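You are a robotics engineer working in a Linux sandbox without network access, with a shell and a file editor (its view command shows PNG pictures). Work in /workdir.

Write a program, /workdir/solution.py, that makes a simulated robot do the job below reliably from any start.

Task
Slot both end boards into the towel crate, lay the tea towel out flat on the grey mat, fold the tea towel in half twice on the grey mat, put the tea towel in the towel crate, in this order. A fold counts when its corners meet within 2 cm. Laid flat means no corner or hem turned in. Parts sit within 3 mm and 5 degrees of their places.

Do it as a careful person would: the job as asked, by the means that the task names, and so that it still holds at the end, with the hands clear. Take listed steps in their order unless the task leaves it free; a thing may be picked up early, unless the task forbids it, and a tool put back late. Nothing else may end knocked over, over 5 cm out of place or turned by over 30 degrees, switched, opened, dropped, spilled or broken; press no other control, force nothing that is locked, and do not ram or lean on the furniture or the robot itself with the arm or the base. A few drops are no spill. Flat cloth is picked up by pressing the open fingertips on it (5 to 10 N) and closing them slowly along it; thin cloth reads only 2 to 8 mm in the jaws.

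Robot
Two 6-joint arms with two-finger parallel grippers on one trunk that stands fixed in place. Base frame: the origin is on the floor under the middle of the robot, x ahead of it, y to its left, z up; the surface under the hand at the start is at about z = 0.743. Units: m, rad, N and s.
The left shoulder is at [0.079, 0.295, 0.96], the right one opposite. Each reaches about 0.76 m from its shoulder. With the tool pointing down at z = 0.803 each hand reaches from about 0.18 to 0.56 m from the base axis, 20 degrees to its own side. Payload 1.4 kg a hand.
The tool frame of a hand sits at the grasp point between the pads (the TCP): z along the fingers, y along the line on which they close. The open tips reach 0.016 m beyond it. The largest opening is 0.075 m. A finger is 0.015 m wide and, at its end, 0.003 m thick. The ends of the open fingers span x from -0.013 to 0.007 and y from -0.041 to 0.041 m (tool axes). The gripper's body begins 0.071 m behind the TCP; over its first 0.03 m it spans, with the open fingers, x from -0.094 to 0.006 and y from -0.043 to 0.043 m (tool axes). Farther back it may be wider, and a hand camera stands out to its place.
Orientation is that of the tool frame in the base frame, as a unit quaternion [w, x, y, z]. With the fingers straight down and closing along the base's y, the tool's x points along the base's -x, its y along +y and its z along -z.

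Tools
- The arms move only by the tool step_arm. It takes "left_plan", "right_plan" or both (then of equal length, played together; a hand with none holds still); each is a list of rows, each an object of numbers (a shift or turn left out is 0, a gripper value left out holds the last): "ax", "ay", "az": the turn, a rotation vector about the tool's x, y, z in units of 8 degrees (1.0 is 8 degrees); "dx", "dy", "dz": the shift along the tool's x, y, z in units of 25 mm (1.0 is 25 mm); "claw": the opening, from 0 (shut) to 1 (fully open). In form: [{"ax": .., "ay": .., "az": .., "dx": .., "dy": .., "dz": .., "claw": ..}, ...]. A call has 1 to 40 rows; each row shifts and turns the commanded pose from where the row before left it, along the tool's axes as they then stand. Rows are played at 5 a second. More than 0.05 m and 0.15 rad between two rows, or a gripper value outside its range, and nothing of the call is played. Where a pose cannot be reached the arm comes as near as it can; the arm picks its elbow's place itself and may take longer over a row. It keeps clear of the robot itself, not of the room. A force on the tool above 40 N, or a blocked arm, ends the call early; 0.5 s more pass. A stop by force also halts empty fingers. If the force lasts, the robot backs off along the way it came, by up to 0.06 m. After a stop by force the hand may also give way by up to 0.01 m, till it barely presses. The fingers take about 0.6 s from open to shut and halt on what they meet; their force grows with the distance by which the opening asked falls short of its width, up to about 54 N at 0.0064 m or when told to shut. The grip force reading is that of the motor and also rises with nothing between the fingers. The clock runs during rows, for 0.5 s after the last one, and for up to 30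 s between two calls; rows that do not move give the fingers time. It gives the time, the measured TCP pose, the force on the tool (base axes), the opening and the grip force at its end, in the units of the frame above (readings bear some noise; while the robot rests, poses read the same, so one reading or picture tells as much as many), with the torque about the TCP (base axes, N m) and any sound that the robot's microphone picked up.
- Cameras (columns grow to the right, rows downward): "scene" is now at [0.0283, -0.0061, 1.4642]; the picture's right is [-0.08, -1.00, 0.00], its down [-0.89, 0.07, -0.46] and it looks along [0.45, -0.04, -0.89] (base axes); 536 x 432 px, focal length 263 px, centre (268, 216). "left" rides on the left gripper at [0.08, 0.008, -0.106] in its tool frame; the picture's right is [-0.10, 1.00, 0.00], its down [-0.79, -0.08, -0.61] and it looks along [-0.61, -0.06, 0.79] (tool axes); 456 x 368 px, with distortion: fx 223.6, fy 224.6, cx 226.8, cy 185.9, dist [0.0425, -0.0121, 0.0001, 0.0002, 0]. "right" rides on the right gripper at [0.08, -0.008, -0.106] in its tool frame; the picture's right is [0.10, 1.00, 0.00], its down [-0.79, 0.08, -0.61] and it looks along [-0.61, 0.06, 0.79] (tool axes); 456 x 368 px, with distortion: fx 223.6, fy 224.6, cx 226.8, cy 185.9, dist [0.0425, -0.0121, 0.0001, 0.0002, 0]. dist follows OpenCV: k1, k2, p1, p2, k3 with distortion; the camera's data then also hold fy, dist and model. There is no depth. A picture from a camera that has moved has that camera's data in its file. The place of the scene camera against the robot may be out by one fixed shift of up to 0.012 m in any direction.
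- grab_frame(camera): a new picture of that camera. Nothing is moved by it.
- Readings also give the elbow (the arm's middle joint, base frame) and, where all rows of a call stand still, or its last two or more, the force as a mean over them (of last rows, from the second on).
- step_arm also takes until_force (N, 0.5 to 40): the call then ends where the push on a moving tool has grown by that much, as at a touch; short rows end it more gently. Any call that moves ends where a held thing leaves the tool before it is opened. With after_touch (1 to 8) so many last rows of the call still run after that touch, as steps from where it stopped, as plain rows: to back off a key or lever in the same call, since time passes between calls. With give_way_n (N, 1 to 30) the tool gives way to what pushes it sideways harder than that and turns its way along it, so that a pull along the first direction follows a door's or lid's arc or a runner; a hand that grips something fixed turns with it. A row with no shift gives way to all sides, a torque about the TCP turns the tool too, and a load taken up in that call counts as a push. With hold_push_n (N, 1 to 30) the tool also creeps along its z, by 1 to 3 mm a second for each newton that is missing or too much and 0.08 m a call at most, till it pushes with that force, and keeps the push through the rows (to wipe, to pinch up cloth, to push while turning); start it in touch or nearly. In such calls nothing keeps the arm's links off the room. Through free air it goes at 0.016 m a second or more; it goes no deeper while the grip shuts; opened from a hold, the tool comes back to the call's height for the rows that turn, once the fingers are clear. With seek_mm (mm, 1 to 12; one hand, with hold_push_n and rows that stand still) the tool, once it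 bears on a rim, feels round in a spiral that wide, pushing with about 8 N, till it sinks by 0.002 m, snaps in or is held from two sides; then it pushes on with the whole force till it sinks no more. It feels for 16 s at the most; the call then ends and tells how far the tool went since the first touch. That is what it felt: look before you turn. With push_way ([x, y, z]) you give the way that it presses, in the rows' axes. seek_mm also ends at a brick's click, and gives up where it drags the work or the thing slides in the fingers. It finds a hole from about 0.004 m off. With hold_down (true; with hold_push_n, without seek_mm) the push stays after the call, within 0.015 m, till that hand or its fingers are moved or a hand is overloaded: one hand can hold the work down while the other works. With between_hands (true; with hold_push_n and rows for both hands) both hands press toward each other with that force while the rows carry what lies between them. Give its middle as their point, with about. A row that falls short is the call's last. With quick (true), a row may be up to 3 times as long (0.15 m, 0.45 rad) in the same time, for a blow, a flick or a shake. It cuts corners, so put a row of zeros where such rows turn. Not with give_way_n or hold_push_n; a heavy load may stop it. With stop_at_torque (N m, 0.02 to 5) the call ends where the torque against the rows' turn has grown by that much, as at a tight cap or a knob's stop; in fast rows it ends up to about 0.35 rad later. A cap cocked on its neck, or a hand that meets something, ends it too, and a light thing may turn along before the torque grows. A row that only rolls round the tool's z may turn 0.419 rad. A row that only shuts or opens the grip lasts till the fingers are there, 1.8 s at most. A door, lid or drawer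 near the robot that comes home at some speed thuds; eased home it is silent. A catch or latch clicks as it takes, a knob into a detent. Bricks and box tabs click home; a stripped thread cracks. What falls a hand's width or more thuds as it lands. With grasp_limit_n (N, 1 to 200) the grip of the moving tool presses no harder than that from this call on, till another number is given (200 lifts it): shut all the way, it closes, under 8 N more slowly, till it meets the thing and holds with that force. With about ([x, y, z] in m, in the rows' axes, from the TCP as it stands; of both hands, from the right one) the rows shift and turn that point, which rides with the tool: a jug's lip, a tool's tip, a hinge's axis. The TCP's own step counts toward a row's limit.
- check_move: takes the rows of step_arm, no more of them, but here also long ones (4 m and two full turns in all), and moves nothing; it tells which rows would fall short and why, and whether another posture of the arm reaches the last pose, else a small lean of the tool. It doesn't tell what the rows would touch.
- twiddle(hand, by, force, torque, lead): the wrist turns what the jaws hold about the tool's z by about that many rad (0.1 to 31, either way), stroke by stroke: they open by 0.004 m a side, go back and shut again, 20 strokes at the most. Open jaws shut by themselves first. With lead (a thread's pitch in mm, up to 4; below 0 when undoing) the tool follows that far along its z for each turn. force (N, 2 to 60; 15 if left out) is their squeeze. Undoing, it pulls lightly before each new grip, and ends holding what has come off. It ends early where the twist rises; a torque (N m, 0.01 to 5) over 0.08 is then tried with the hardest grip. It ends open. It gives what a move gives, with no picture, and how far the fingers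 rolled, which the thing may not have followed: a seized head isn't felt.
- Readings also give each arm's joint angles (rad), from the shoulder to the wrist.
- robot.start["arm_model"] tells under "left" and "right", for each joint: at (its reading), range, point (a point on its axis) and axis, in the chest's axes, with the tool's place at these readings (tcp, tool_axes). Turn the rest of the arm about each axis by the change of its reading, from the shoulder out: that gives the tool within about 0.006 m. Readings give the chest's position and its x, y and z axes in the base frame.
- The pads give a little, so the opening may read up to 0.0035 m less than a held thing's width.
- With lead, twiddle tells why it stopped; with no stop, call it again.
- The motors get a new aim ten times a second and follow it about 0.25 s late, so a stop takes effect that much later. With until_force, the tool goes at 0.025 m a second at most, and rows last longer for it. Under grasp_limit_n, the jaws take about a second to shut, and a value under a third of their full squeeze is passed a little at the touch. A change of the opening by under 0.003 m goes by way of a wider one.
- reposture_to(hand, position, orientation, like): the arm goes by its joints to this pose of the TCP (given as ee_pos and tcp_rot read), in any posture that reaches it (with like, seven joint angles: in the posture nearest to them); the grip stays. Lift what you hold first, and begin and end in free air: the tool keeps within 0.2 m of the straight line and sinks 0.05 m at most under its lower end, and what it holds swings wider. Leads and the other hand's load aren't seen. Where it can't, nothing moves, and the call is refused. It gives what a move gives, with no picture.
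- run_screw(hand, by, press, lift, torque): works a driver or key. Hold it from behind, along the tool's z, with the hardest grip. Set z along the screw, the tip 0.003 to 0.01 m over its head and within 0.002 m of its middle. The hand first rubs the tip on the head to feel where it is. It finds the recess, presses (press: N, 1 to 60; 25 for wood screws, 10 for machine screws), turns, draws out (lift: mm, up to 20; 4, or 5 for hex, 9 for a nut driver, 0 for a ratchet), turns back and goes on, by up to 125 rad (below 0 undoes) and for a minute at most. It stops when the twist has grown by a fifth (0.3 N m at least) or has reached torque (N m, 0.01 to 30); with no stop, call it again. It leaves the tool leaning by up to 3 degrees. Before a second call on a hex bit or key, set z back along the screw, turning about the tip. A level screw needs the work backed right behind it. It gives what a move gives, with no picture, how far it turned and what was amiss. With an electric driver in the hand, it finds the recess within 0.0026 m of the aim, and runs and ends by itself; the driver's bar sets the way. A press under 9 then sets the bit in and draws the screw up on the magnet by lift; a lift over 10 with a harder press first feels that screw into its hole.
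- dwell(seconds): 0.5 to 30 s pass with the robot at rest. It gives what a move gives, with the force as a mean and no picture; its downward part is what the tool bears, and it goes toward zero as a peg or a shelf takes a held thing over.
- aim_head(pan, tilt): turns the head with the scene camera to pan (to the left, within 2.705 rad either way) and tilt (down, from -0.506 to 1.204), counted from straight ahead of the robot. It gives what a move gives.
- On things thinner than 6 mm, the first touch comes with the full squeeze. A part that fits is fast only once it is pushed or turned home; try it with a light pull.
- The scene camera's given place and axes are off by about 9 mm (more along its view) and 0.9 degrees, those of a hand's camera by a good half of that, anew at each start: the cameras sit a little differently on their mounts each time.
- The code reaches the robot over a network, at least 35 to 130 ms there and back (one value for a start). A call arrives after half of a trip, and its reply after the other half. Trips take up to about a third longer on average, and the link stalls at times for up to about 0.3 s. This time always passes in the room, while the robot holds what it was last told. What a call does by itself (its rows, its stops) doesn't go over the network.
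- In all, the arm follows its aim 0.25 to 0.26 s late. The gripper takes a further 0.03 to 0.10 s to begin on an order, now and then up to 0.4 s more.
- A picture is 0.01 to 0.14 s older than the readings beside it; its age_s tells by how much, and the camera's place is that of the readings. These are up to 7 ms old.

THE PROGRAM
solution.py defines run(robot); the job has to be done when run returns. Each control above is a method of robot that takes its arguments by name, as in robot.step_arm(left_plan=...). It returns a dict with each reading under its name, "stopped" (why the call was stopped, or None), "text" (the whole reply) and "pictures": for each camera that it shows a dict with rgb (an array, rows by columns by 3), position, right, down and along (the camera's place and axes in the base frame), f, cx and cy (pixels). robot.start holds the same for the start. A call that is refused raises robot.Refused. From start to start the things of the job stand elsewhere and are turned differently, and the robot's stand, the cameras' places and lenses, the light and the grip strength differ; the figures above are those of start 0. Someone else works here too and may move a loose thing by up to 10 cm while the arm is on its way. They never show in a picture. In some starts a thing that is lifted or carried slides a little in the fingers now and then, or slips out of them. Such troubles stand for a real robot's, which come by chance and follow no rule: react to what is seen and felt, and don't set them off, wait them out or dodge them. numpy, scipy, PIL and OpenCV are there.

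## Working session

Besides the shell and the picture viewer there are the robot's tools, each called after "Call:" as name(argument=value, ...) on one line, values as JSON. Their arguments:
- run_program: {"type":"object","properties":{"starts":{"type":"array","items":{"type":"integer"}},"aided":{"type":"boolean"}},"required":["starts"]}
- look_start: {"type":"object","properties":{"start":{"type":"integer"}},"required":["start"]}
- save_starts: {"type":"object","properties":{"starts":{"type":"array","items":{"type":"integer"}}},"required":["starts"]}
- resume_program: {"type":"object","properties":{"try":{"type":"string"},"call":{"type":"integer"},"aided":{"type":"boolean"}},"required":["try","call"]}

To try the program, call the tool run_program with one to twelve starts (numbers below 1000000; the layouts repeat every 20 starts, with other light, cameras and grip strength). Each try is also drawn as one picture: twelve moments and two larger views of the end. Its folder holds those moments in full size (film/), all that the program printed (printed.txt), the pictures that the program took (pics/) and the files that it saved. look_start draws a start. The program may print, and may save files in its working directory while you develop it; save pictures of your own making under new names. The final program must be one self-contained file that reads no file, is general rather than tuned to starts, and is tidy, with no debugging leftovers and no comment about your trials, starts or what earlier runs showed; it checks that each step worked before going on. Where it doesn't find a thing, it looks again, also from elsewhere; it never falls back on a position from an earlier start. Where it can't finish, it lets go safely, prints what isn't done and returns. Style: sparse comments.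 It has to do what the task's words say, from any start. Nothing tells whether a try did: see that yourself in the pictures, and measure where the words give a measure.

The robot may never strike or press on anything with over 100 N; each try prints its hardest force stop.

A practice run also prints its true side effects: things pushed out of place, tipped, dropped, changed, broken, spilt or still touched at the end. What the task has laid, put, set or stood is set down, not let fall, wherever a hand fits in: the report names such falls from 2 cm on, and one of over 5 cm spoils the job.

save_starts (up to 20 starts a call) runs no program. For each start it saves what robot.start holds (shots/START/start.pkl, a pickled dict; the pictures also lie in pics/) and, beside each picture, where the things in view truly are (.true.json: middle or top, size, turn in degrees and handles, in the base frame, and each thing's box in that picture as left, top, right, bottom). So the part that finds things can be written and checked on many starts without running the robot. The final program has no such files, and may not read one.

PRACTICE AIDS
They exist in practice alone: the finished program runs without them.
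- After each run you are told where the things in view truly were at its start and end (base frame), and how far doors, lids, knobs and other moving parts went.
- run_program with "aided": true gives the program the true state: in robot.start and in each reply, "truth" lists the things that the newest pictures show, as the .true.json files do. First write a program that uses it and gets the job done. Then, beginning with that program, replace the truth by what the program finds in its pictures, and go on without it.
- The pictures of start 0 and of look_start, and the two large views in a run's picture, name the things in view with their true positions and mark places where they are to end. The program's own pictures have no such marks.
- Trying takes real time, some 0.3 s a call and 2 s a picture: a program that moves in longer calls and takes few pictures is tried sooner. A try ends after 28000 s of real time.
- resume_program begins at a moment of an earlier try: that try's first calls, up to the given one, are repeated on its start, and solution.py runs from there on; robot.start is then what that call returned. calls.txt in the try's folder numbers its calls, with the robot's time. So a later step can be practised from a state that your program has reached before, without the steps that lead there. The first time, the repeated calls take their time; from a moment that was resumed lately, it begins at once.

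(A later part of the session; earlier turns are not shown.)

```bash
cd /workdir && ls && wc -l src/*.py && cat src/h_fold.py src/i_job.py src/z_dev.py
```

```text
allp.sh
build.py
calls.py
cr.py
ed.py
fake.py
fp.py
last.sh
lib.py
mk
mkall
mkres
pics
py
replay.py
runs
sh.py
shots
solution.py
src
src_040
src_043
src_051
src_066
start0
tc.py
tc.sh
tipcr.py
tmp
tools.py
viz.py
   264 src/a_core.py
   200 src/b_motion.py
   165 src/c_edges.py
   320 src/d_world.py
   342 src/e_boards.py
   163 src/e_outline.py
   394 src/f_cloth.py
   174 src/g_spread.py
    89 src/h_fold.py
   141 src/i_job.py
    81 src/z_dev.py
  2333 total


# ---------------------------------------------------------------- folding and stowing

def on_side(sheet, side, share=0.5):
    """The point of the rim at that share of a side."""
    a, b = (corner.point for corner in side)
    inward = np.cross(UP, unit(b - a))
    return sheet.outline.edge(a + share * (b - a), inward * np.sign(inward @ (sheet.centre - a)))


class Folder:
    """Folds the towel lengthwise, turns one end of the strip over onto the other and stows the bundle."""

    def __init__(self, hands):
        self.hands, self.world, self.body = hands, hands.world, hands.body

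    def fold(self, sheet):
        """Lifts the open towel by its middle line, so that its halves hang together, and lays it down."""
        hands, way = self.hands, -level(V["slant"])
        marks = sorted((on_side(sheet, side) for side in sheet.sides[1::2]), key=lambda mark: -mark.point[1])
        holds = hands.chosen({hand: [Hold(mark.point + 0.014 * mark.inward - V['shift'] * sheet.axes[1], np.cross(UP, mark.inward), 0.045, mark, even=True)]
                              for hand, mark in zip(HANDS, marks)})
        hands.pinch(holds)
        hands.rise(HANDS, 0.025)
        middle = self.world.frames["mat"][:3, 3] + way * 0.125 + (0, 0.012, 0)
        goals = conveying(holds, middle, heading(way) - np.pi / 2, hands.tauten(0.005) + 0.006)
        hands.lay(goals, laying(way, (0.26, 0.16), (0.25, 0.145), (0.13, 0.11), (0.03, 0.025), (0.0, 0.018)))
        hands.leave_crease(goals, way)

    def ends(self, sheet, share):
        """A point on each end of a folded towel, the right end first, each with the corner on the side of the hems."""
        sides = [sorted(side, key=lambda corner: corner.point[0]) for side in sheet.sides[1::2]]
        return sorted(((on_side(sheet, side, share), side[1].point) for side in sides), key=lambda end: end[1][1])

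    def fold_again(self, sheet):
        """Brings one end of the strip onto the other."""
        hands = self.hands
        (start, _), (end, corner) = self.ends(sheet, 0.56)
        end.point, corner = end.point - V['past'] * end.inward, corner - V['past'] * end.inward
        hold = hands.chosen({"right": [Scoop(start)]})["right"]
        hands.scoop("right", hold)
        way = at(end.point + end.inward * Scoop.PLEAT, MAT_Z) - hold.point
        line = [hold.point + share * way + UP * (0.02 + 0.85 * norm(way) * min(share, 1 - share)) for share in np.linspace(0.125, 1, 15)]
        hands.carry({"right": line}, {"right": hold.rotation}, 0.09)
        hands.unroll("right", hold.rotation, Corner(at(end.point, MAT_Z), -hold.inward, 0), at(corner, MAT_Z), 0.008)

    def halve(self, holds, middle, way, hang):
        """Lifts the towel by the line between the hands, so that its halves hang together, and lays it down along way."""
        hands = self.hands
        hands.rise(HANDS, 0.025)
        goals = conveying(holds, self.world.frames["mat"][:3, 3] + middle, heading(way) - np.pi / 2, hands.tauten(0.005) + 0.006)
        dev_look(self.world, 'taut', V.get('cam'))
        hands.rise(HANDS, hang - 0.05)
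        dev_look(self.world, 'up', V.get('cam') and 'scene')
        line = laying(way, (hang + V['skim'] + 0.01, hang + 0.006), (hang + V['skim'], hang - 0.01), (hang - 0.025, hang - 0.045), (0.03, 0.025), (0.0, 0.018))
        hands.lay(goals, line)
        dev_look(self.world, 'laid', V.get('cam') and 'scene')
        hands.leave_crease(goals, way)

    def fold_one(self, sheet):
        marks = sorted((on_side(sheet, side) for side in sheet.sides[::2]), key=lambda mark: mark.point[0])
        holds = self.hands.chosen({hand: [Hold(mark.point + 0.012 * mark.inward + V['shift'] * sheet.axes[0], np.cross(UP, mark.inward), 0.048, mark, even=True)]
                                   for hand, mark in zip(HANDS, marks)})
        self.hands.pinch(holds)
        self.halve(holds, V['mid1'], level(V['way1']), TOWEL[0] / 2)

    def fold_two(self, sheet):
        marks = sorted((on_side(sheet, side) for side in sheet.sides[::2]), key=lambda mark: -mark.point[0])
        holds = self.hands.chosen({hand: [Hold(mark.point + depth * mark.inward, np.cross(UP, mark.inward), 0.048, mark, even=True)]
                                   for hand, mark, depth in zip(HANDS, marks, (V['band'], V['in']))})
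        self.hands.pinch(holds)
        dev_look(self.world, 'pinched', 'left')
        self.halve(holds, V['mid2'], level(V['way2']), TOWEL[1] / 2)

    def stow(self, sheet):
        """Draws the bundle by its crease over the side wall into the crate, so that it never hangs free."""
        hands, crate = self.hands, self.world.frames["crate"]
        hold = hands.chosen({"right": [Wedge(self.ends(sheet, 0.5)[0][0])]})["right"]
        hands.wedge("right", hold)
        way = crate[:3, 1] * np.sign(crate[:3, 1] @ (crate[:3, 3] - hold.point))
        end = at(crate[:3, 3] + way * 0.078, TABLE_Z + PLANK)
        upright = turn(0.12 * np.cross(UP, way)) @ downward(heading(way) + np.pi / 2)
        hands.carry({"right": np.linspace(hands.tip("right"), end - way * 0.35 + UP * 0.03, 5)[1:]}, {"right": upright}, 0.08)
        if not self.world.crate_stays(self.world.overview()):
            raise Failed("the crate has been moved")
        hands.carry({"right": end + laying(way, (0.33, 0.04), (0.27, 0.075), (0.15, 0.075), (0.07, 0.035), (0.0, 0.014))}, {"right": upright}, 0.07)
        steps = [(0, 0.012, None), (0.002, 0.012, 0.012), (0.004, 0.014, 0.02), (0.004, 0.03, None), (0, 0.05, None), (0, 0.08, None)]
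        self.body.step({"right": [(tips_at(end + UP * rise - way * back, upright), width) for back, rise, width in steps]})


# ---------------------------------------------------------------- the job

STEPS = ("slot both end boards into the crate", "lay the towel out flat", "fold it once", "fold it twice", "put it in the crate")


class Laundry:
    """Takes the towel through its steps, and goes back to an earlier one where a look shows that it must."""

    def __init__(self, world, joiner):
        self.world, self.body, self.joiner, self.hands = world, world.body, joiner, Hands(world)
        self.spreader, self.folder = Spreader(self.hands), Folder(self.hands)
        self.done, self.strokes, self.pattern, self.bottom = 0, 0, None, None

    def look(self):
        self.body.park()
        view, frames = self.world.overview(), dict(self.world.frames)
        if not self.world.crate_stays(view):
            try:
                self.joiner.find()
            except Failed:
                self.world.frames = frames
        return view

    def sheet(self, view, layers):
        return Sheet(self.hands.outline(view, MAT_Z + 0.002 * layers))

    def flat(self, sheet):
        """Whether the towel lies open across the mat, with its own corners showing at the corners of its outline."""
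        note('look', '%.2f' % sheet.share, towel_truth(self.world)[1], [round(k.quality, 1) for k in sheet.corners], mm(sheet.lengths.T.ravel()), 'dent', mm(sheet.dent()))
        if sheet.share < 0.995 or sheet.dent() > 0.015 or sheet.axes[0, 1] < 0.95:
            return False
        self.pattern = Pattern(sheet)
        found = [(sheet.corner(place).point, *self.pattern.find(sheet, place, place)) for place in PLACES]
        note('corners', [(mm(norm(seen - own)), round(float(score), 2)) for seen, own, score in found])
        return all(norm(seen - own) < 0.012 and score > 0.88 and self.world.within("mat", own, MAT / 2 + 0.004) for seen, own, score in found)

    def faults(self, strip):
        """For each end of a strip, the upper corner and the shift that brings it onto the lower one; None if they are past mending."""
        if not strip.measures(TOWEL * (1, 0.5), 0.04):
            return None
        found = [self.pattern.find(strip, place, place) for place in PLACES[:2]]
        bare = [np.maximum((strip.corner(place).point - top) @ strip.axes.T * place - (0, 0.002), 0) for place, (top, _) in zip(PLACES, found)]
        shifts = [place * (own - (max(other[0] - own[0] - 0.003, 0), 0)) @ strip.axes for place, own, other in zip(PLACES, bare, bare[::-1])]
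        dev_strip(self, strip, found, bare, shifts)
        for place, (_, score), shown in zip(PLACES, found, bare):
            if score < 0.85 or 2 * (strip.breadth(place[0]) - TOWEL[1] / 2) > shown[1] + 0.03:
                return None
        return {hand: (top, shift) for hand, (top, _), shift in zip(HANDS, found, shifts)}

    def neat(self, bundle):
        """Whether both corners of the upper half lie flat on those of the lower half."""
        if not bundle.measures(TOWEL / 2, 0.035):
            return False
        found = [self.pattern.find(bundle, place, np.array(spot), -1) for place, spot in ((PLACES[0], (-1, -1)), (PLACES[3], (-1, 0)))]
        below = np.array([[bundle.corner(place).point for place in PLACES[::3]], *[self.bottom] * (self.done == 2)])
        gaps = np.linalg.norm((below - [top for top, _ in found])[..., :2], axis=-1)
        dev_bundle(self, bundle, found)
        return (gaps < (0.017, 0.02)).all() and min(score for _, score in found) > 0.68

    def in_crate(self, view):
        rim = self.hands.outline(view, TABLE_Z + CRATE[2]).rim
        note('in crate', mm(np.abs(apply(inverse(self.world.frames["crate"]), rim)).max(0, initial=0)[:2] - (SLOT_X, CRATE[1] / 2)))
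        return len(rim) > 0 and self.world.within("crate", rim, (SLOT_X + 0.005, CRATE[1] / 2)).all()

    def mend(self, strip, faults):
        for place, (hand, (top, shift)) in zip(PLACES, faults.items()):
            if norm(shift) > 0.007:
                self.hands.stroke(hand, top - 0.028 * place @ strip.axes, shift)

    def advance(self):
        """Does the next thing that is due; True once the folded towel lies in the crate."""
        view = self.look()
        dev_state(self, view)
        if self.done > 2 and self.in_crate(view):
            centre = self.sheet(view, 6).centre
            above = self.hands.look_down("right", centre + (0, 0.04, 0))
            if self.neat(Sheet(Outline(Chart(above, MAT_Z + 0.012, centre, 0.36, 0.001)))) or DEV_END:
                return True
        elif self.done > 1 and self.neat(bundle := self.sheet(view, 4)):
            self.done = 3
            self.folder.stow(bundle)
            return False
        if self.done > 0 and (faults := self.faults(strip := self.sheet(view, 2))):
            worst = max(norm(shift) for _, shift in faults.values())
            if worst < 0.007 + 0.002 * self.strokes:
                self.done, self.bottom = 2, [faults["left"][0], strip.corner(PLACES[3]).point]
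                self.folder.fold_again(strip)
                return False
            if self.strokes < 3:
                self.done, self.strokes = 1, self.strokes + 1
                self.mend(strip, faults)
                return False
        sheet = self.sheet(view, 1)
        self.done, self.strokes = int(self.flat(sheet)), 0
        if self.done:
            dev_flat(self, sheet)
            self.spreader.shares = []
            self.folder.fold(sheet)
        else:
            self.spreader.improve(sheet)
        return False

    def put_down(self):
        self.spreader.put_down()


def persist(worker, rounds):
    """Lets a worker advance till its part is done; after a mishap it puts down what it holds and looks anew."""
    for _ in range(rounds):
        if SPY.time > DEV_STOP: break
        try:
            if worker.advance():
                return True
        except Failed as mishap:
            note('failed', mishap)
            try:
                worker.put_down()
            except Failed as mishap:
                note('failed again', mishap)
                worker.body.jaws(dict.fromkeys(HANDS, OPENING))
    return False


def run(robot):
    body, done = Body(robot), 0
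    world = World(body)
    try:
        world.survey()
        world.calibrate()
        joiner = Joiner(world)
        if persist(joiner, 14):
            note('BOARDS')
            laundry = Laundry(world, joiner)
            done = len(STEPS) if persist(laundry, 80) else 1 + laundry.done
        body.park()
    except Failed as mishap:
        print(f"Stopped: {mishap}")
    print("Done." if done == len(STEPS) else "Not done: " + "; ".join(STEPS[done:]))
    dev_end(world, joiner)

import pickle as _pickle, time as _time, traceback as _tb
class _Spy:
    def __init__(s, robot):
        s.r=robot; s.start=robot.start; s.Refused=robot.Refused; s.log=[('start',{},robot.start)]; s.n=0; s.time=0; s.truth=robot.start.get('truth')
        if 'arm_model' not in s.start: s.start['arm_model']=_ARM_MODEL
    def __getattr__(s, name):
        def call(**kw):
            out=getattr(s.r,name)(**kw); s.n+=1
            s.log.append((name,kw,{k:v for k,v in out.items() if k!='text' or out['stopped'] or 'sound' in out['text'] or len(kw)>2}))
            s.time=out.get('time',s.time)
            if 'truth' in out: s.truth=out['truth']
            return out
        return call
_run=run
import builtins as _bi
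_LINES=[]
def print(*a):
    _LINES.append(' '.join(str(x) for x in a))
def note(*a):
    print(f'[{SPY.n} {SPY.time:.0f}s]',*[np.round(np.asarray(x,float),4).tolist() if isinstance(x,(np.ndarray,float,np.floating)) else x for x in a])
def run(robot):
    global SPY
    SPY=_Spy(robot); t=_time.time(); c=_time.process_time()
    try: _run(SPY)
    except Exception: print('CRASH',_tb.format_exc()[-600:])
    _pickle.dump(SPY.log,open('log.pkl','wb'))
    _pickle.dump(_CAL,open('cals.pkl','wb'))
    open('out.txt','w').write('\n'.join(_LINES)+'\n')
    for l in _LINES:
        if l.startswith(('CRASH','Not done','Done','!')): _bi.print(l)
    _bi.print('wall',round(_time.time()-t),'cpu',round(_time.process_time()-c))
def mm(a): return np.int32(np.round(np.array(a)*1000)).tolist()
def true_frame(w):
    m=w.frames['mat']; h=heading(m[:3,0]); return m@pose([0,0,0],turn(UP*(wrap(h,np.pi/2)-h)))@pose([-.445,.07,-.74])
def towel_truth(w):
    for n,kw,o in SPY.log[::-1]:
        for t in o.get('truth',[]):
            if t['name']=='tea towel': return apply(true_frame(w),t['own_corners']),t['lies_open']
    return np.zeros((4,3)),0
def seed(): return int(abs(SPY.start['pictures']['scene']['rgb'].astype(int).sum()))
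_CAL={}
def _keep(name):
    f=getattr(World,name)
    def g(w,*a,**k):
        v=f(w,*a,**k)
        _CAL[SPY.n]=dict(pose=v.pose,frames=dict(w.frames),head=w.head,mount=dict(w.mount),command=dict(w.body.command),drift={h:(d.values,d.doubt) for h,d in w.body.drift.items()})
        return v
    setattr(World,name,g)
_keep('overview'); _keep('peek')
def restore(w,c):
    A=np.array
    w.frames={k:A(v) for k,v in c['frames'].items()}; w.head=A(c['head']); w.mount={k:A(v) for k,v in c['mount'].items()}
    for h,(v,d) in c['drift'].items(): D=w.body.drift[h]; D.values=A(v); D.doubt=A(d); D.settled=True; w.body.command[h]=A(c['command'][h])
def truth_of(name):
    return [(mm(t.get('centre',t.get('top'))),t.get('yaw'),t.get('tilt')) for t in SPY.truth or [] if t['name']==name]
def nearest_corner(w,p):
    d=np.linalg.norm((towel_truth(w)[0]-p)[:,:2],axis=1); return 'c%d:%d'%(d.argmin(),1000*d.min())
def dev_look(w,t,cam='scene'):
    w.overview() if cam=='scene' else w.peek(cam) if cam else None
    c,o=towel_truth(w); note(t,mm(c),o)

DEV_END=True; DEV_STOP=1000; _IDX=[0,1,2,3]
def _T(L): return towel_truth(L.world)[0][_IDX]
def dev_flat(L,sh):
    c,o=towel_truth(L.world); _IDX[:]=[int((c@(p@sh.axes)).argmax()) for p in PLACES]
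    if 'dev_pick' in globals(): dev_pick()
    note('FLAT',o,dict(V))
def dev_state(L,view):
    if not L.done: return
    sh=L.sheet(view,min(2*L.done,6)); lt,rt,rb,lb=c=_T(L); A=sh.axes.T; D=np.linalg.norm((c[:,None]-c)[...,:2],axis=2)
    note('STATE',L.done,'%.2f'%sh.share,mm(sh.lengths.T.ravel()),'lt,rt,rb-lb',mm((c[:3]-lb)@A),'gaps',mm([D[0,3],D[1,2],D.max()]))
def dev_strip(L,sh,found,bare,shifts):
    lt,rt,rb,lb=_T(L); A=sh.axes.T
    note('strip',*['true %s est %s seen %s %.2f B %d |'%(mm((b-t)@A*p),mm(s@A*p),mm((sh.corner(p).point-q)@A*p),sc,mm(sh.breadth(p[0]))) for p,t,b,(q,sc),s in zip(PLACES,(lt,rt),(lb,rb),found,shifts)])
def dev_bundle(L,sh,found):
    c=_T(L); A=sh.axes.T
    note('bundle',*['seen %s %.2f past %s |'%(mm((q-sh.corner(p).point)@A),sc,mm((q-b)@A)) for p,(q,sc),b in zip(PLACES[::3],found,L.bottom)],'err',mm((found[0][0]-c[2])@A),'bottom err',mm((L.bottom[0]-c[0])@A))
def dev_end(w,J):
    parts=J.find(); c=towel_truth(w)[0]; D=np.linalg.norm((c[:,None]-c)[...,:2],axis=2)
    print('! END',round(SPY.time),'spread',mm(D.max()),'seated',[bool(any(J.seated(p,s) for p in parts)) for s in J.slots()])
```

```bash
cd /workdir && cat src/f_cloth.py && cat tmp/t72.py tmp/x12.py
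```

```text
# ---------------------------------------------------------------- handling cloth

PINCH = np.array([0.0, 0.0, TIP])
V = dict(slant=0.35, band=0.004, plough=0.004, past=0.005, shift=0.0, skim=0.08, way1=-2.55, mid1=(-0.115, -0.03, 0), way2=-1.0, mid2=(0.0, -0.02, 0)); V['in'] = 0.008


def tips_at(point, rotation):
    return pose(point - rotation @ PINCH, rotation)


def laying(way, *stops):
    """The offsets by which hanging cloth is laid along way; a stop is how far back and how high the hands are."""
    return [UP * rise - way * back for a, b in zip(stops, stops[1:]) for back, rise in np.linspace(a, b, 4)]


def skimming(way, depth, skim, drag=0.0):
    """Laying in which the hem of cloth that hangs that deep skims the ground first, so that it trails."""
    touch = depth - 0.03
    return laying(way, (drag + touch + 0.01 + skim, touch + 0.05), (drag + touch + 0.01, touch), (drag + 0.02, 0.025), (0.0, 0.018))


def conveying(holds, middle, across, span):
    """The holds, moved so that the line between their marks gets that middle and heading, and set that far apart."""
    left, right = (at(holds[hand].mark.point, 0) for hand in HANDS)
    motion = pose(at(middle, 0), turn(UP * wrap(across - heading(left - right)))) @ pose(-(left + right) / 2)
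    slack = span - norm(holds["left"].point - holds["right"].point)
    return {hand: hold.moved(shifted(motion, SIDE[hand] * slack / 2 * level(across))) for hand, hold in holds.items()}


class Hold:
    """A pinch that ends at point: one finger comes in along inward, or both evenly. It is aimed by mark, a point of the rim."""

    push, sweep = 11.0, np.zeros(3)

    def __init__(self, point, inward, width, mark=None, cost=0.0, even=False):
        self.point, self.inward, self.width, self.mark, self.cost = at(point, MAT_Z), inward, width, mark, cost
        self.even, self.sides, self.rotation, self.balls = even, (-1, 1), None, None

    def moved(self, motion):
        hold = Hold(self.point, motion[:3, :3] @ self.inward, self.width, even=self.even)
        hold.point, hold.rotation, hold.sides = apply(motion, self.point), motion[:3, :3] @ self.rotation, self.sides
        return hold

    def tilted(self, angle):
        return turn(angle * np.cross(self.inward, UP)) @ self.rotation

    def tilt(self, opened):
        return 0.0

    def awkward(self, outward, lean):
        return (lean - 0.1) ** 2

    def pose(self, opened=1.0, rise=0.0, outward=0.0):
        rotation = self.tilted(self.tilt(opened))
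        lift = rise + np.abs(rotation[2, :2]) @ (0.007, opened * self.width / 2)
        return tips_at(self.point - self.inward * (outward + (0 if self.even else opened * self.width / 2)) + UP * lift, rotation)


class Scoop(Hold):
    """A pinch of all layers at an edge: the outer finger slides in on the ground, and the hand tilts to keep it there."""

    DEPTH, PLEAT, PILE = 0.062, 0.054, 0.0044
    push = 4.0

    def __init__(self, mark):
        super().__init__(mark.point + self.DEPTH * mark.inward, mark.inward, self.DEPTH + 0.008, mark)

    def tilt(self, opened):
        return min(self.PILE / (opened * self.width + 1e-6), 0.2)

    def awkward(self, outward, lean):
        return 5 * lean ** 2 + 4 * max(self.inward @ outward - 0.3, 0)


class Wedge(Scoop):
    """A hold on a crease: the slanted lower finger slides under it, so that the jaws shut without shifting the layers."""

    DEPTH, SLANT = 0.038, 0.85
    push = 0.0

    def __init__(self, mark):
        Hold.__init__(self, mark.point - 0.012 * mark.inward, mark.inward, 0.05, mark)
        self.sides = (-1,)

    def pose(self, opened=1.0, rise=0.0, outward=0.0):
        rotation = self.tilted(self.SLANT)
        across = rotation[:, 1] * np.sign(rotation[2, 1])
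        return tips_at(self.point - self.inward * outward + UP * (rise + 0.003) + across * opened * self.width / 2, rotation)


class Hands:
    """What the two hands can do with cloth."""

    def __init__(self, world):
        self.world, self.body = world, world.body

    def tip(self, hand):
        return apply(self.body.tool(hand), PINCH)

    def holds(self, hand):
        return self.body.grips(hand)

    def outline(self, view=None, z=CLOTH_Z):
        return Outline(Chart(view or self.world.overview(), z, self.world.frames["table"][:3, 3] - (0.04, 0, 0), (0.78, 1.2), 0.002))

    def close_up(self, hand, point):
        return Outline(Chart(self.world.peek(hand), CLOTH_Z, point, 0.22, 0.001))

    def look_down(self, hand, point):
        """A picture from straight above a point, with the fingers higher than the crate."""
        body = self.body
        rotations = [downward(body.arms[hand].bearing(point) + roll, -0.42) for roll in np.linspace(-1.8, 1.8, 13)]
        options = [pose(at(point, MAT_Z + 0.24) - rotation @ self.world.mount[hand][:3, 3], rotation) for rotation in rotations]
        tool = max(options, key=lambda tool: min(body.room(hand, tool), 10 * body.off_trunk(hand, tool, OPENING), 0.2) - 0.1 * SIDE[hand] * tool[1, 2])
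        body.travel({hand: body.in_reach(hand, tool, PINCH)}, width=OPENING)
        return self.world.peek(hand)

    def eased(self, hand, tool):
        """A pose with the fingertips where they are, turned and leaned till the arm can take it."""
        point = apply(tool, PINCH)
        roll = wrap(heading(-tool[:3, 0]) - self.body.arms[hand].bearing(point))
        for limit in (2.1, 1.9, 1.7, 1.4):
            turned = tips_at(point, turn(UP * (np.clip(roll, -limit, limit) - roll)) @ tool[:3, :3])
            if abs(self.body.arms[hand].joints(turned)[5]) < 1.9:
                break
        return self.body.in_reach(hand, turned, PINCH)

    def spaced(self, tools):
        """Reachable poses with the fingertips where they are, the hands leaning apart as far as they must."""
        options, points = [], {hand: apply(tool, PINCH) for hand, tool in tools.items()}
        for lean in np.arange(0, min(1.0, 0.01 + 6 * min(max(point[2] - MAT_Z, 0) for point in points.values())), 0.12):
            poses = {}
            for hand, point in points.items():
                swing = np.cross(unit(points.get(OTHER[hand], point) - point), UP)
                poses[hand] = self.eased(hand, tips_at(point, turn(lean * swing) @ tools[hand][:3, :3]))
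            options.append((self.body.between_arms({hand: [tool] for hand, tool in poses.items()}), poses))
            if len(tools) < 2 or options[-1][0] > 0.022:
                break
        return max(options, key=lambda option: option[0])[1]

    def paths(self, stops):
        stops = [self.spaced(tools) for tools in stops]
        return {hand: [tools[hand] for tools in stops] for hand in stops[0]}

    def posed(self, hand, holds):
        """The ways in which the hand can take these holds."""
        arm, drift, able = self.body.arms[hand], self.body.drift[hand], []
        for hold, side, lean in itertools.product(holds, (-1, 1), np.radians(range(-20, 41, 5))):
            option = copy.copy(hold)
            option.sides, option.rotation = (side,), downward(heading(hold.inward) + side * np.pi / 2, lean)
            if side not in hold.sides or arm.room(option.pose()) < 0:
                continue
            told = drift.told(option.pose())
            reach = min(arm.room(shifted(told, UP * 0.04)), arm.room(drift.told(shifted(option.pose(0, 0.02), hold.sweep))))
            if reach < 0.04:
                continue
            room = min(min(arm.off_trunk(shifted(told, on - UP * 0.015), hold.width), self.world.off_things(shifted(option.pose(), on), hold.width))
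                       for on in np.unique([0 * hold.sweep, hold.sweep], axis=0))
            if room > 0.004:
                option.balls = arm.balls(option.pose(0.5), hold.width)
                option.cost += 30 * max(0.02 - room, 0) + 2 * max(0.15 - reach, 0) + 0.03 * arm.joints(told)[5] ** 2
                option.cost += hold.awkward(level(arm.bearing(hold.point)), lean)
                able.append(option)
        return able

    def choose(self, holds):
        """The cheapest hold for each hand that keeps the arms apart, and the cost; None if there is none."""
        able = {hand: options if options and options[0].balls is not None else self.posed(hand, options) for hand, options in holds.items()}
        if not all(able.values()):
            return None, np.inf
        balls = [np.array([hold.balls for hold in able[hand]] if hand in able else
                          [self.body.arms[hand].balls(self.body.tool(hand), self.body.width(hand))]) for hand in HANDS]
        left, right = (np.array([hold.cost for hold in able[hand]] if hand in able else [0.0]) for hand in HANDS)
        room = apart(balls[0][:, None], balls[1][None])
        cost = np.where(room > 0.012, left[:, None] + right[None] + 30 * np.maximum(0.03 - room, 0), np.inf)
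        best = dict(zip(HANDS, np.unravel_index(cost.argmin(), cost.shape)))
        return ({hand: able[hand][best[hand]] for hand in able} if np.isfinite(cost.min()) else None), cost.min()

    def chosen(self, holds):
        holds, _ = self.choose(holds)
        if holds is None:
            raise Failed("the towel is out of reach")
        return holds

    def aim(self, hand, hold):
        """Sets a hold right by a look from close by."""
        outline, mark = self.close_up(hand, hold.point), hold.mark
        corners = [corner for corner in outline.corners if norm(corner.point - mark.point) < 0.025 and corner.inward @ mark.inward > 0.8]
        if mark.quality > 0 and corners:
            shift = corners[0].point - mark.point
        elif outline.clear[tuple(np.int32(outline.chart.cell(mark.point)))]:
            shift = mark.inward * max((outline.edge(mark.point, mark.inward, 0.03).point - mark.point) @ mark.inward, -0.012)
        else:
            shift = np.zeros(3)
        hold.point, hold.mark = hold.point + shift, Corner(mark.point + shift, mark.inward, mark.quality)

    def approach(self, holds):
        """Brings the fingertips just over their holds; returns by how much each hand's command must be set off."""
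        body = self.body
        above = self.spaced({hand: hold.pose(rise=0.05) for hand, hold in holds.items()})
        if all(gap(body.tool(hand), above[hand])[0] < 0.07 and gap(body.tool(hand), above[hand])[1] < 0.4 for hand in holds):
            body.follow({hand: [tool] for hand, tool in above.items()}, width=OPENING)
        else:
            body.travel(above, width=OPENING)
        for hand, hold in holds.items():
            if hold.mark:
                self.aim(hand, hold)
        body.follow({hand: [hold.pose(rise=0.02)] for hand, hold in holds.items()}, 0.07, width={hand: hold.width for hand, hold in holds.items()})
        return {hand: -0.7 * body.astray(hand) for hand in holds}

    def pinch(self, holds, tries=3):
        """Presses the open fingertips on the cloth, shuts them and lifts a little; a hand that gets none tries wider."""
        body, tracks = self.body, {}
        for hand, offset in self.approach(holds).items():
            hold, sink = holds[hand], body.sink(hand, holds[hand].push)
            steps = [(1, rise) for rise in (0.008, 0, -sink / 2, -sink, -sink, -sink)]
            steps += [(share, -sink) for share in (*np.linspace(1, 0, 11)[1:], 0)] + [(0, rise) for rise in (-sink / 2, 0.005, 0.02)]
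            tracks[hand] = [(shifted(hold.pose(share, rise), offset), share * hold.width) for share, rise in steps]
        body.step(tracks)
        note('pinch', {h: (mm(v.point[:2]), round(np.degrees(heading(v.inward))), round(v.width, 3), round(float(v.mark.quality), 2), nearest_corner(self.world, v.mark.point), body.width(h)) for h, v in holds.items()})
        missed = {hand: hold for hand, hold in holds.items() if body.width(hand) < 0.0013}
        if missed and tries > 1:
            body.jaws(dict.fromkeys(missed, 0.04))
            for hold in missed.values():
                wider = min(0.012, OPENING - hold.width)
                hold.point = hold.point + hold.inward * wider * (not hold.even) + hold.mark.inward * 0.003
                hold.width += wider
            self.pinch(missed, tries - 1)
        self.check(holds)

    def gather(self, hand, hold):
        """Slides the outer finger in while the inner one stands: the command must run ahead of the soft arm for that."""
        body = self.body
        offset, low = self.approach({hand: hold})[hand], -body.sink(hand, hold.push)

        def play(*steps):
            body.step({hand: [(shifted(hold.pose(opened, rise, -lead), offset), opened * hold.width) for opened, rise, lead in steps]})
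            behind = (apply(hold.pose(steps[-1][0]), PINCH) - self.tip(hand)) @ hold.inward
            note('gather', np.round(steps[-1], 3), 'behind', mm(behind), mm(self.tip(hand)[2]), body.width(hand), body.force(hand))
            return behind

        lead = -0.003
        behind = start = play(*((1, rise, lead) for rise in (0.008, 0, low, low)))
        while behind > min(start - 0.002, 0.002) and lead < 0.04:
            lead += 0.004
            behind = play((1, low, lead))
        for stage in np.linspace(0.92, 0.3, 9).reshape(3, 3):
            lead += 0.7 * play(*((opened, low, lead) for opened in stage))
        play((0.2, low, 0.8 * lead), (0.1, low, 0.6 * lead), (0, low, 0.4 * lead), (0, low, 0.4 * lead), (0, 0.005, 0.008), (0, 0.02, 0.008))
        self.check([hand])

    def scoop(self, hand, hold):
        """Takes up all layers at an edge: where one stays on the ground, the rest is put back and it is tried again."""
        body = self.body
        for _ in range(4):
            self.gather(hand, hold)
            body.move(hand, self.eased(hand, hold.pose(0, 0.035, -0.01)), speed=0.08)
            outline = self.close_up(hand, hold.mark.point)
            offsets = (outline.chart.points - hold.mark.point) @ np.array([hold.inward, np.cross(UP, hold.inward)]).T
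            place = (np.abs(offsets - (0.009, 0)) < (0.007, 0.015)).all(-1) & outline.chart.seen
            note('scooped', place.sum(), (place & outline.mask).sum())
            if (place & outline.mask).sum() < 0.3 * place.sum():
                return
            body.step({hand: [(hold.pose(*step), step[0] * hold.width) for step in
                              ((0, 0.03, 0.012), (0, 0.01, 0.02), (0, 0.004, 0.025), (0.4, 0.004, 0.025), (0.4, 0.004, 0.035), (0.4, 0.03, 0.035))]})
        raise Failed("a layer of the towel stays behind")

    def wedge(self, hand, hold):
        """Takes up a crease with all its layers."""
        body = self.body
        offset, low, deep = self.approach({hand: hold})[hand], -body.sink(hand, hold.push), -hold.DEPTH - 0.014

        def play(*steps):
            body.step({hand: [(shifted(hold.pose(*step), offset), step[0] * hold.width) for step in steps]})

        play(*((1, rise, 0) for rise in (0.008, 0, low - 0.003, low - 0.003)), *((1, low, outward) for outward in np.linspace(0, deep, 9)),
             *((opened, low, deep) for opened in (1, 0.8, 0.6, 0.4, 0.2, 0, 0)), (0, 0.005, deep), (0, 0.02, deep))
        note('wedged', body.width(hand), mm((self.tip(hand) - hold.mark.point) @ hold.inward))
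        if body.width(hand) < 0.0029:
            play((0, 0.003, deep), *((0.6, 0.003, outward) for outward in np.linspace(deep, 0.01, 7)), (0.6, 0.03, 0.01))
            raise Failed("the jaws hold too few layers")

    def check(self, hands):
        for hand in hands:
            if not self.holds(hand):
                raise Failed(f"the {hand} hand holds no cloth")

    def carry(self, lines, rotations, speed=0.18):
        """Leads the fingertips through lists of points while the hands turn evenly to their rotations."""
        body, stops = self.body, list(zip(*lines.values()))
        turns = {hand: (body.aim(hand), pose((0, 0, 0), rotations[hand])) for hand in lines}
        body.follow(self.paths([{hand: tips_at(np.array(point), blend(*turns[hand], count / len(stops))[:3, :3]) for hand, point in zip(lines, points)}
                                for count, points in enumerate(stops, 1)]), speed=speed)
        self.check(lines)

    def span(self):
        return norm(self.tip("left") - self.tip("right"))

    def swing(self, ends, rotations, speed=0.18):
        """Carries cloth to these points, rising before it travels, without stretching it between the hands."""
        starts = {hand: self.tip(hand) for hand in ends}
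        first, last = (sum(points.values()) / len(points) for points in (starts, ends))
        lines = {}
        for hand in ends:
            a, b = starts[hand] - first, ends[hand] - last
            lines[hand] = [first + (last - first) * share ** np.array([1.5, 1.5, 1])
                           + np.interp(share, (0, 1), (norm(a), norm(b))) * level(heading(a) + share * wrap(heading(b) - heading(a)))
                           for share in np.linspace(0, 1, 8)[1:]]
        self.carry(lines, rotations, speed)

    def lay(self, goals, line):
        rotations = {hand: goal.rotation for hand, goal in goals.items()}
        self.swing({hand: goal.point + line[0] + UP * 0.02 for hand, goal in goals.items()}, rotations)
        self.carry({hand: goal.point + line for hand, goal in goals.items()}, rotations, 0.12)

    def tauten(self, step=0.012):
        """Draws the hands apart till the cloth between them is taut; returns its span."""
        body, way = self.body, unit(self.tip("left") - self.tip("right"))
        for _ in range(20):
            body.step({hand: [(shifted(body.aim(hand), SIDE[hand] * step * way), None)] for hand in HANDS})
            self.check(HANDS)
            lag = (body.astray("right") - body.astray("left")) @ way
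            if lag > 0.011 or self.span() > norm(TOWEL):
                break
        body.step({hand: [(shifted(body.aim(hand), -SIDE[hand] * (lag / 2 + 0.004) * way), None)] for hand in HANDS})
        note('taut', lag, self.span())
        return self.span()

    def rise(self, hands, by=0.06):
        body = self.body
        body.follow(self.paths([{hand: shifted(body.aim(hand), UP * by) for hand in hands}]), speed=0.12)

    def let_go(self, hands):
        self.body.jaws(dict.fromkeys(hands, 0.045))
        self.rise(hands)

    def unpinch(self, holds):
        """Sets pinched corners down and draws their pleats out again."""
        tracks = {}
        for hand, hold in holds.items():
            low = -self.body.sink(hand, 6)
            steps = [(0, 0.01, -0.006), (0, 0.003, -0.014), (0, low / 2, -0.016), (0, low, -0.016), (0, low, -0.016)]
            steps += [(share, low, -0.016) for share in np.linspace(0, 1, 6)[1:]]
            steps += [(1, low, outward) for outward in (-0.008, 0, 0.008, 0.016, 0.016)] + [(1, 0.005, 0.016), (1, 0.02, 0.016)]
            tracks[hand] = [(hold.pose(*step), step[0] * hold.width) for step in steps]
        self.body.step(tracks)
        self.rise(holds, 0.045)

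    def leave_crease(self, holds, way):
        """Sets a pinched crease down and tips it over along way."""
        steps = [(0.008, 0, None), (0.004, 0, None), (0.004, 0, 0.012), (0.004, 0, 0.024), (0.006, 0, 0.024)]
        steps += [(0.009, on, None) for on in (0.01, 0.02, 0.03, 0.03)] + [(0.03, 0.03, None)]
        self.body.step({hand: [(self.eased(hand, shifted(hold.pose(0, rise), way * on)), width) for rise, on, width in steps]
                        for hand, hold in holds.items()})
        self.rise(holds, 0.045)

    def unroll(self, hand, rotation, hem, corner, pile):
        """Sets turned-over hems down, ploughs their pleat open with the rear finger and pats them flat, there and at the corner."""
        body, way = self.body, -hem.inward
        rear = -np.sign(rotation[:, 1] @ way) * np.array([0, 0.5, 0])
        back, clear, low = Scoop.PLEAT, pile + V['plough'], -body.sink(hand, 2)
        steps = [(hem.point, back, pile + rise, width) for rise, width in
                 ((0.004, 0), (0, 0), (0, 0.012), (0, 0.024), (0.001, 0.048), *[(V['plough'], 0.07)] * 3)]
        steps += [(hem.point, short, clear, 0.036 + 0.6 * short) for short in np.linspace(back - 0.005, 0.005, 9)]
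        aside = corner + 0.016 * unit(hem.point - corner)
        for place, approach in ((hem.point, ()), (aside, ((0.04, 0.035), (0.04, clear), (0.025, clear), (0.012, clear)))):
            steps += [(place, short, rise, 0.036) for short, rise in (*approach, (0.005, clear), (0.003, low), (0.003, low), (0.003, clear), (0.01, 0.035))]
        track = []
        for place, short, rise, width in (*steps, (aside, 0.03, 0.065, 0.036)):
            finger = PINCH + rear * width
            tool = pose(place + UP * rise - short * way - rotation @ finger, rotation)
            track.append((shifted(body.in_reach(hand, tool, finger), -0.7 * body.astray(hand)), width))
        body.step({hand: track})

    def stroke(self, hand, point, shift):
        """Draws the uppermost layer at a point along by shift, with the fingertips resting lightly on it."""
        body = self.body
        holds = [Hold(point, level(angle), 0.015, even=True) for angle in np.arange(6) * np.pi / 6]
        for hold in holds:
            hold.point[2], hold.sweep = MAT_Z + 0.003, shift
        hold = self.chosen({hand: holds})[hand]
        offset, low = self.approach({hand: hold})[hand], -body.sink(hand, 2)
        body.step({hand: [(shifted(hold.pose(1, rise), offset), None) for rise in (0.008, 0, low, low)]})
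        start, way = self.tip(hand), unit(shift)
        lead, missing = norm(shift) + 0.004, norm(shift)
        while missing > 0.002 and lead < norm(shift) + 0.04:
            body.move(hand, self.eased(hand, shifted(hold.pose(1, low), offset + lead * way)), speed=0.05)
            missing = norm(shift) - (self.tip(hand) - start) @ way
            lead += max(missing, 0.004)
        here = body.tool(hand)
        note('stroke', hand, mm(point[:2]), mm(shift[:2]), mm(self.tip(hand) - start), mm(lead), body.force(hand))
        body.step({hand: [(self.eased(hand, shifted(here, UP * rise)), None) for rise in (low, 0.01, 0.025, 0.045, 0.06)]})
from fake import *
load_all(globals()); note=lambda *a:None; towel_truth=lambda w:(np.zeros((4,3)),0); nearest_corner=lambda *a:''
L,b,w,goto,R=fake_world(globals(),sys.argv[1]); m=w.frames['mat'][:3,3]; J=Joiner(w)
for p,s in zip(BOARDS,J.slots()): w.frames[p]=shifted(s,UP*(BOARD[2]/2-SEAT))
La=Laundry(w,J); H,S,F=La.hands,La.spreader,La.folder; H.aim=lambda *a:None; H.tauten=lambda *a:H.span()
fo=lambda c,*a:fake_outline(globals(),w,m[:2]+c,*a)
def dev_look(w,t,*a): print('  ',t,*[(mm(H.tip(h)),b.tool(h)[:3,2].round(1).tolist(),round(np.degrees(heading(-b.tool(h)[:3,0]))),mm(b.off_trunk(h,b.tool(h)))) for h in HANDS],round(b.between_arms({}),3))
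print(m)
for a in sys.argv[2:]:
  V.update(eval('dict(%s)'%a)); print(a)
  try:
    b.park(); F.fold_one(Sheet(fo((0,.01),(.308,.438)))); a=V['way1']; b.park(); F.fold_two(Sheet(fo(-.09*level(a)[:2]+V['mid1'][:2],(.219,.308),a)))
  except Failed as e: print('FAILED',e)

def run(robot):
    b,w=resumed(robot); J=Joiner(w); La=Laundry(w,J); H=La.hands; F=La.folder; _IDX[:]=[1,2,3,0]
    def state(done):
        La.done=done; b.park(); v=w.overview(); dev_state(La,v); print('!',_LINES[-1]); return La.sheet(v,2*done)
    sh=state(1)
    F.fold_across(sh); sh=state(2); H.look_down('right',sh.centre)
```

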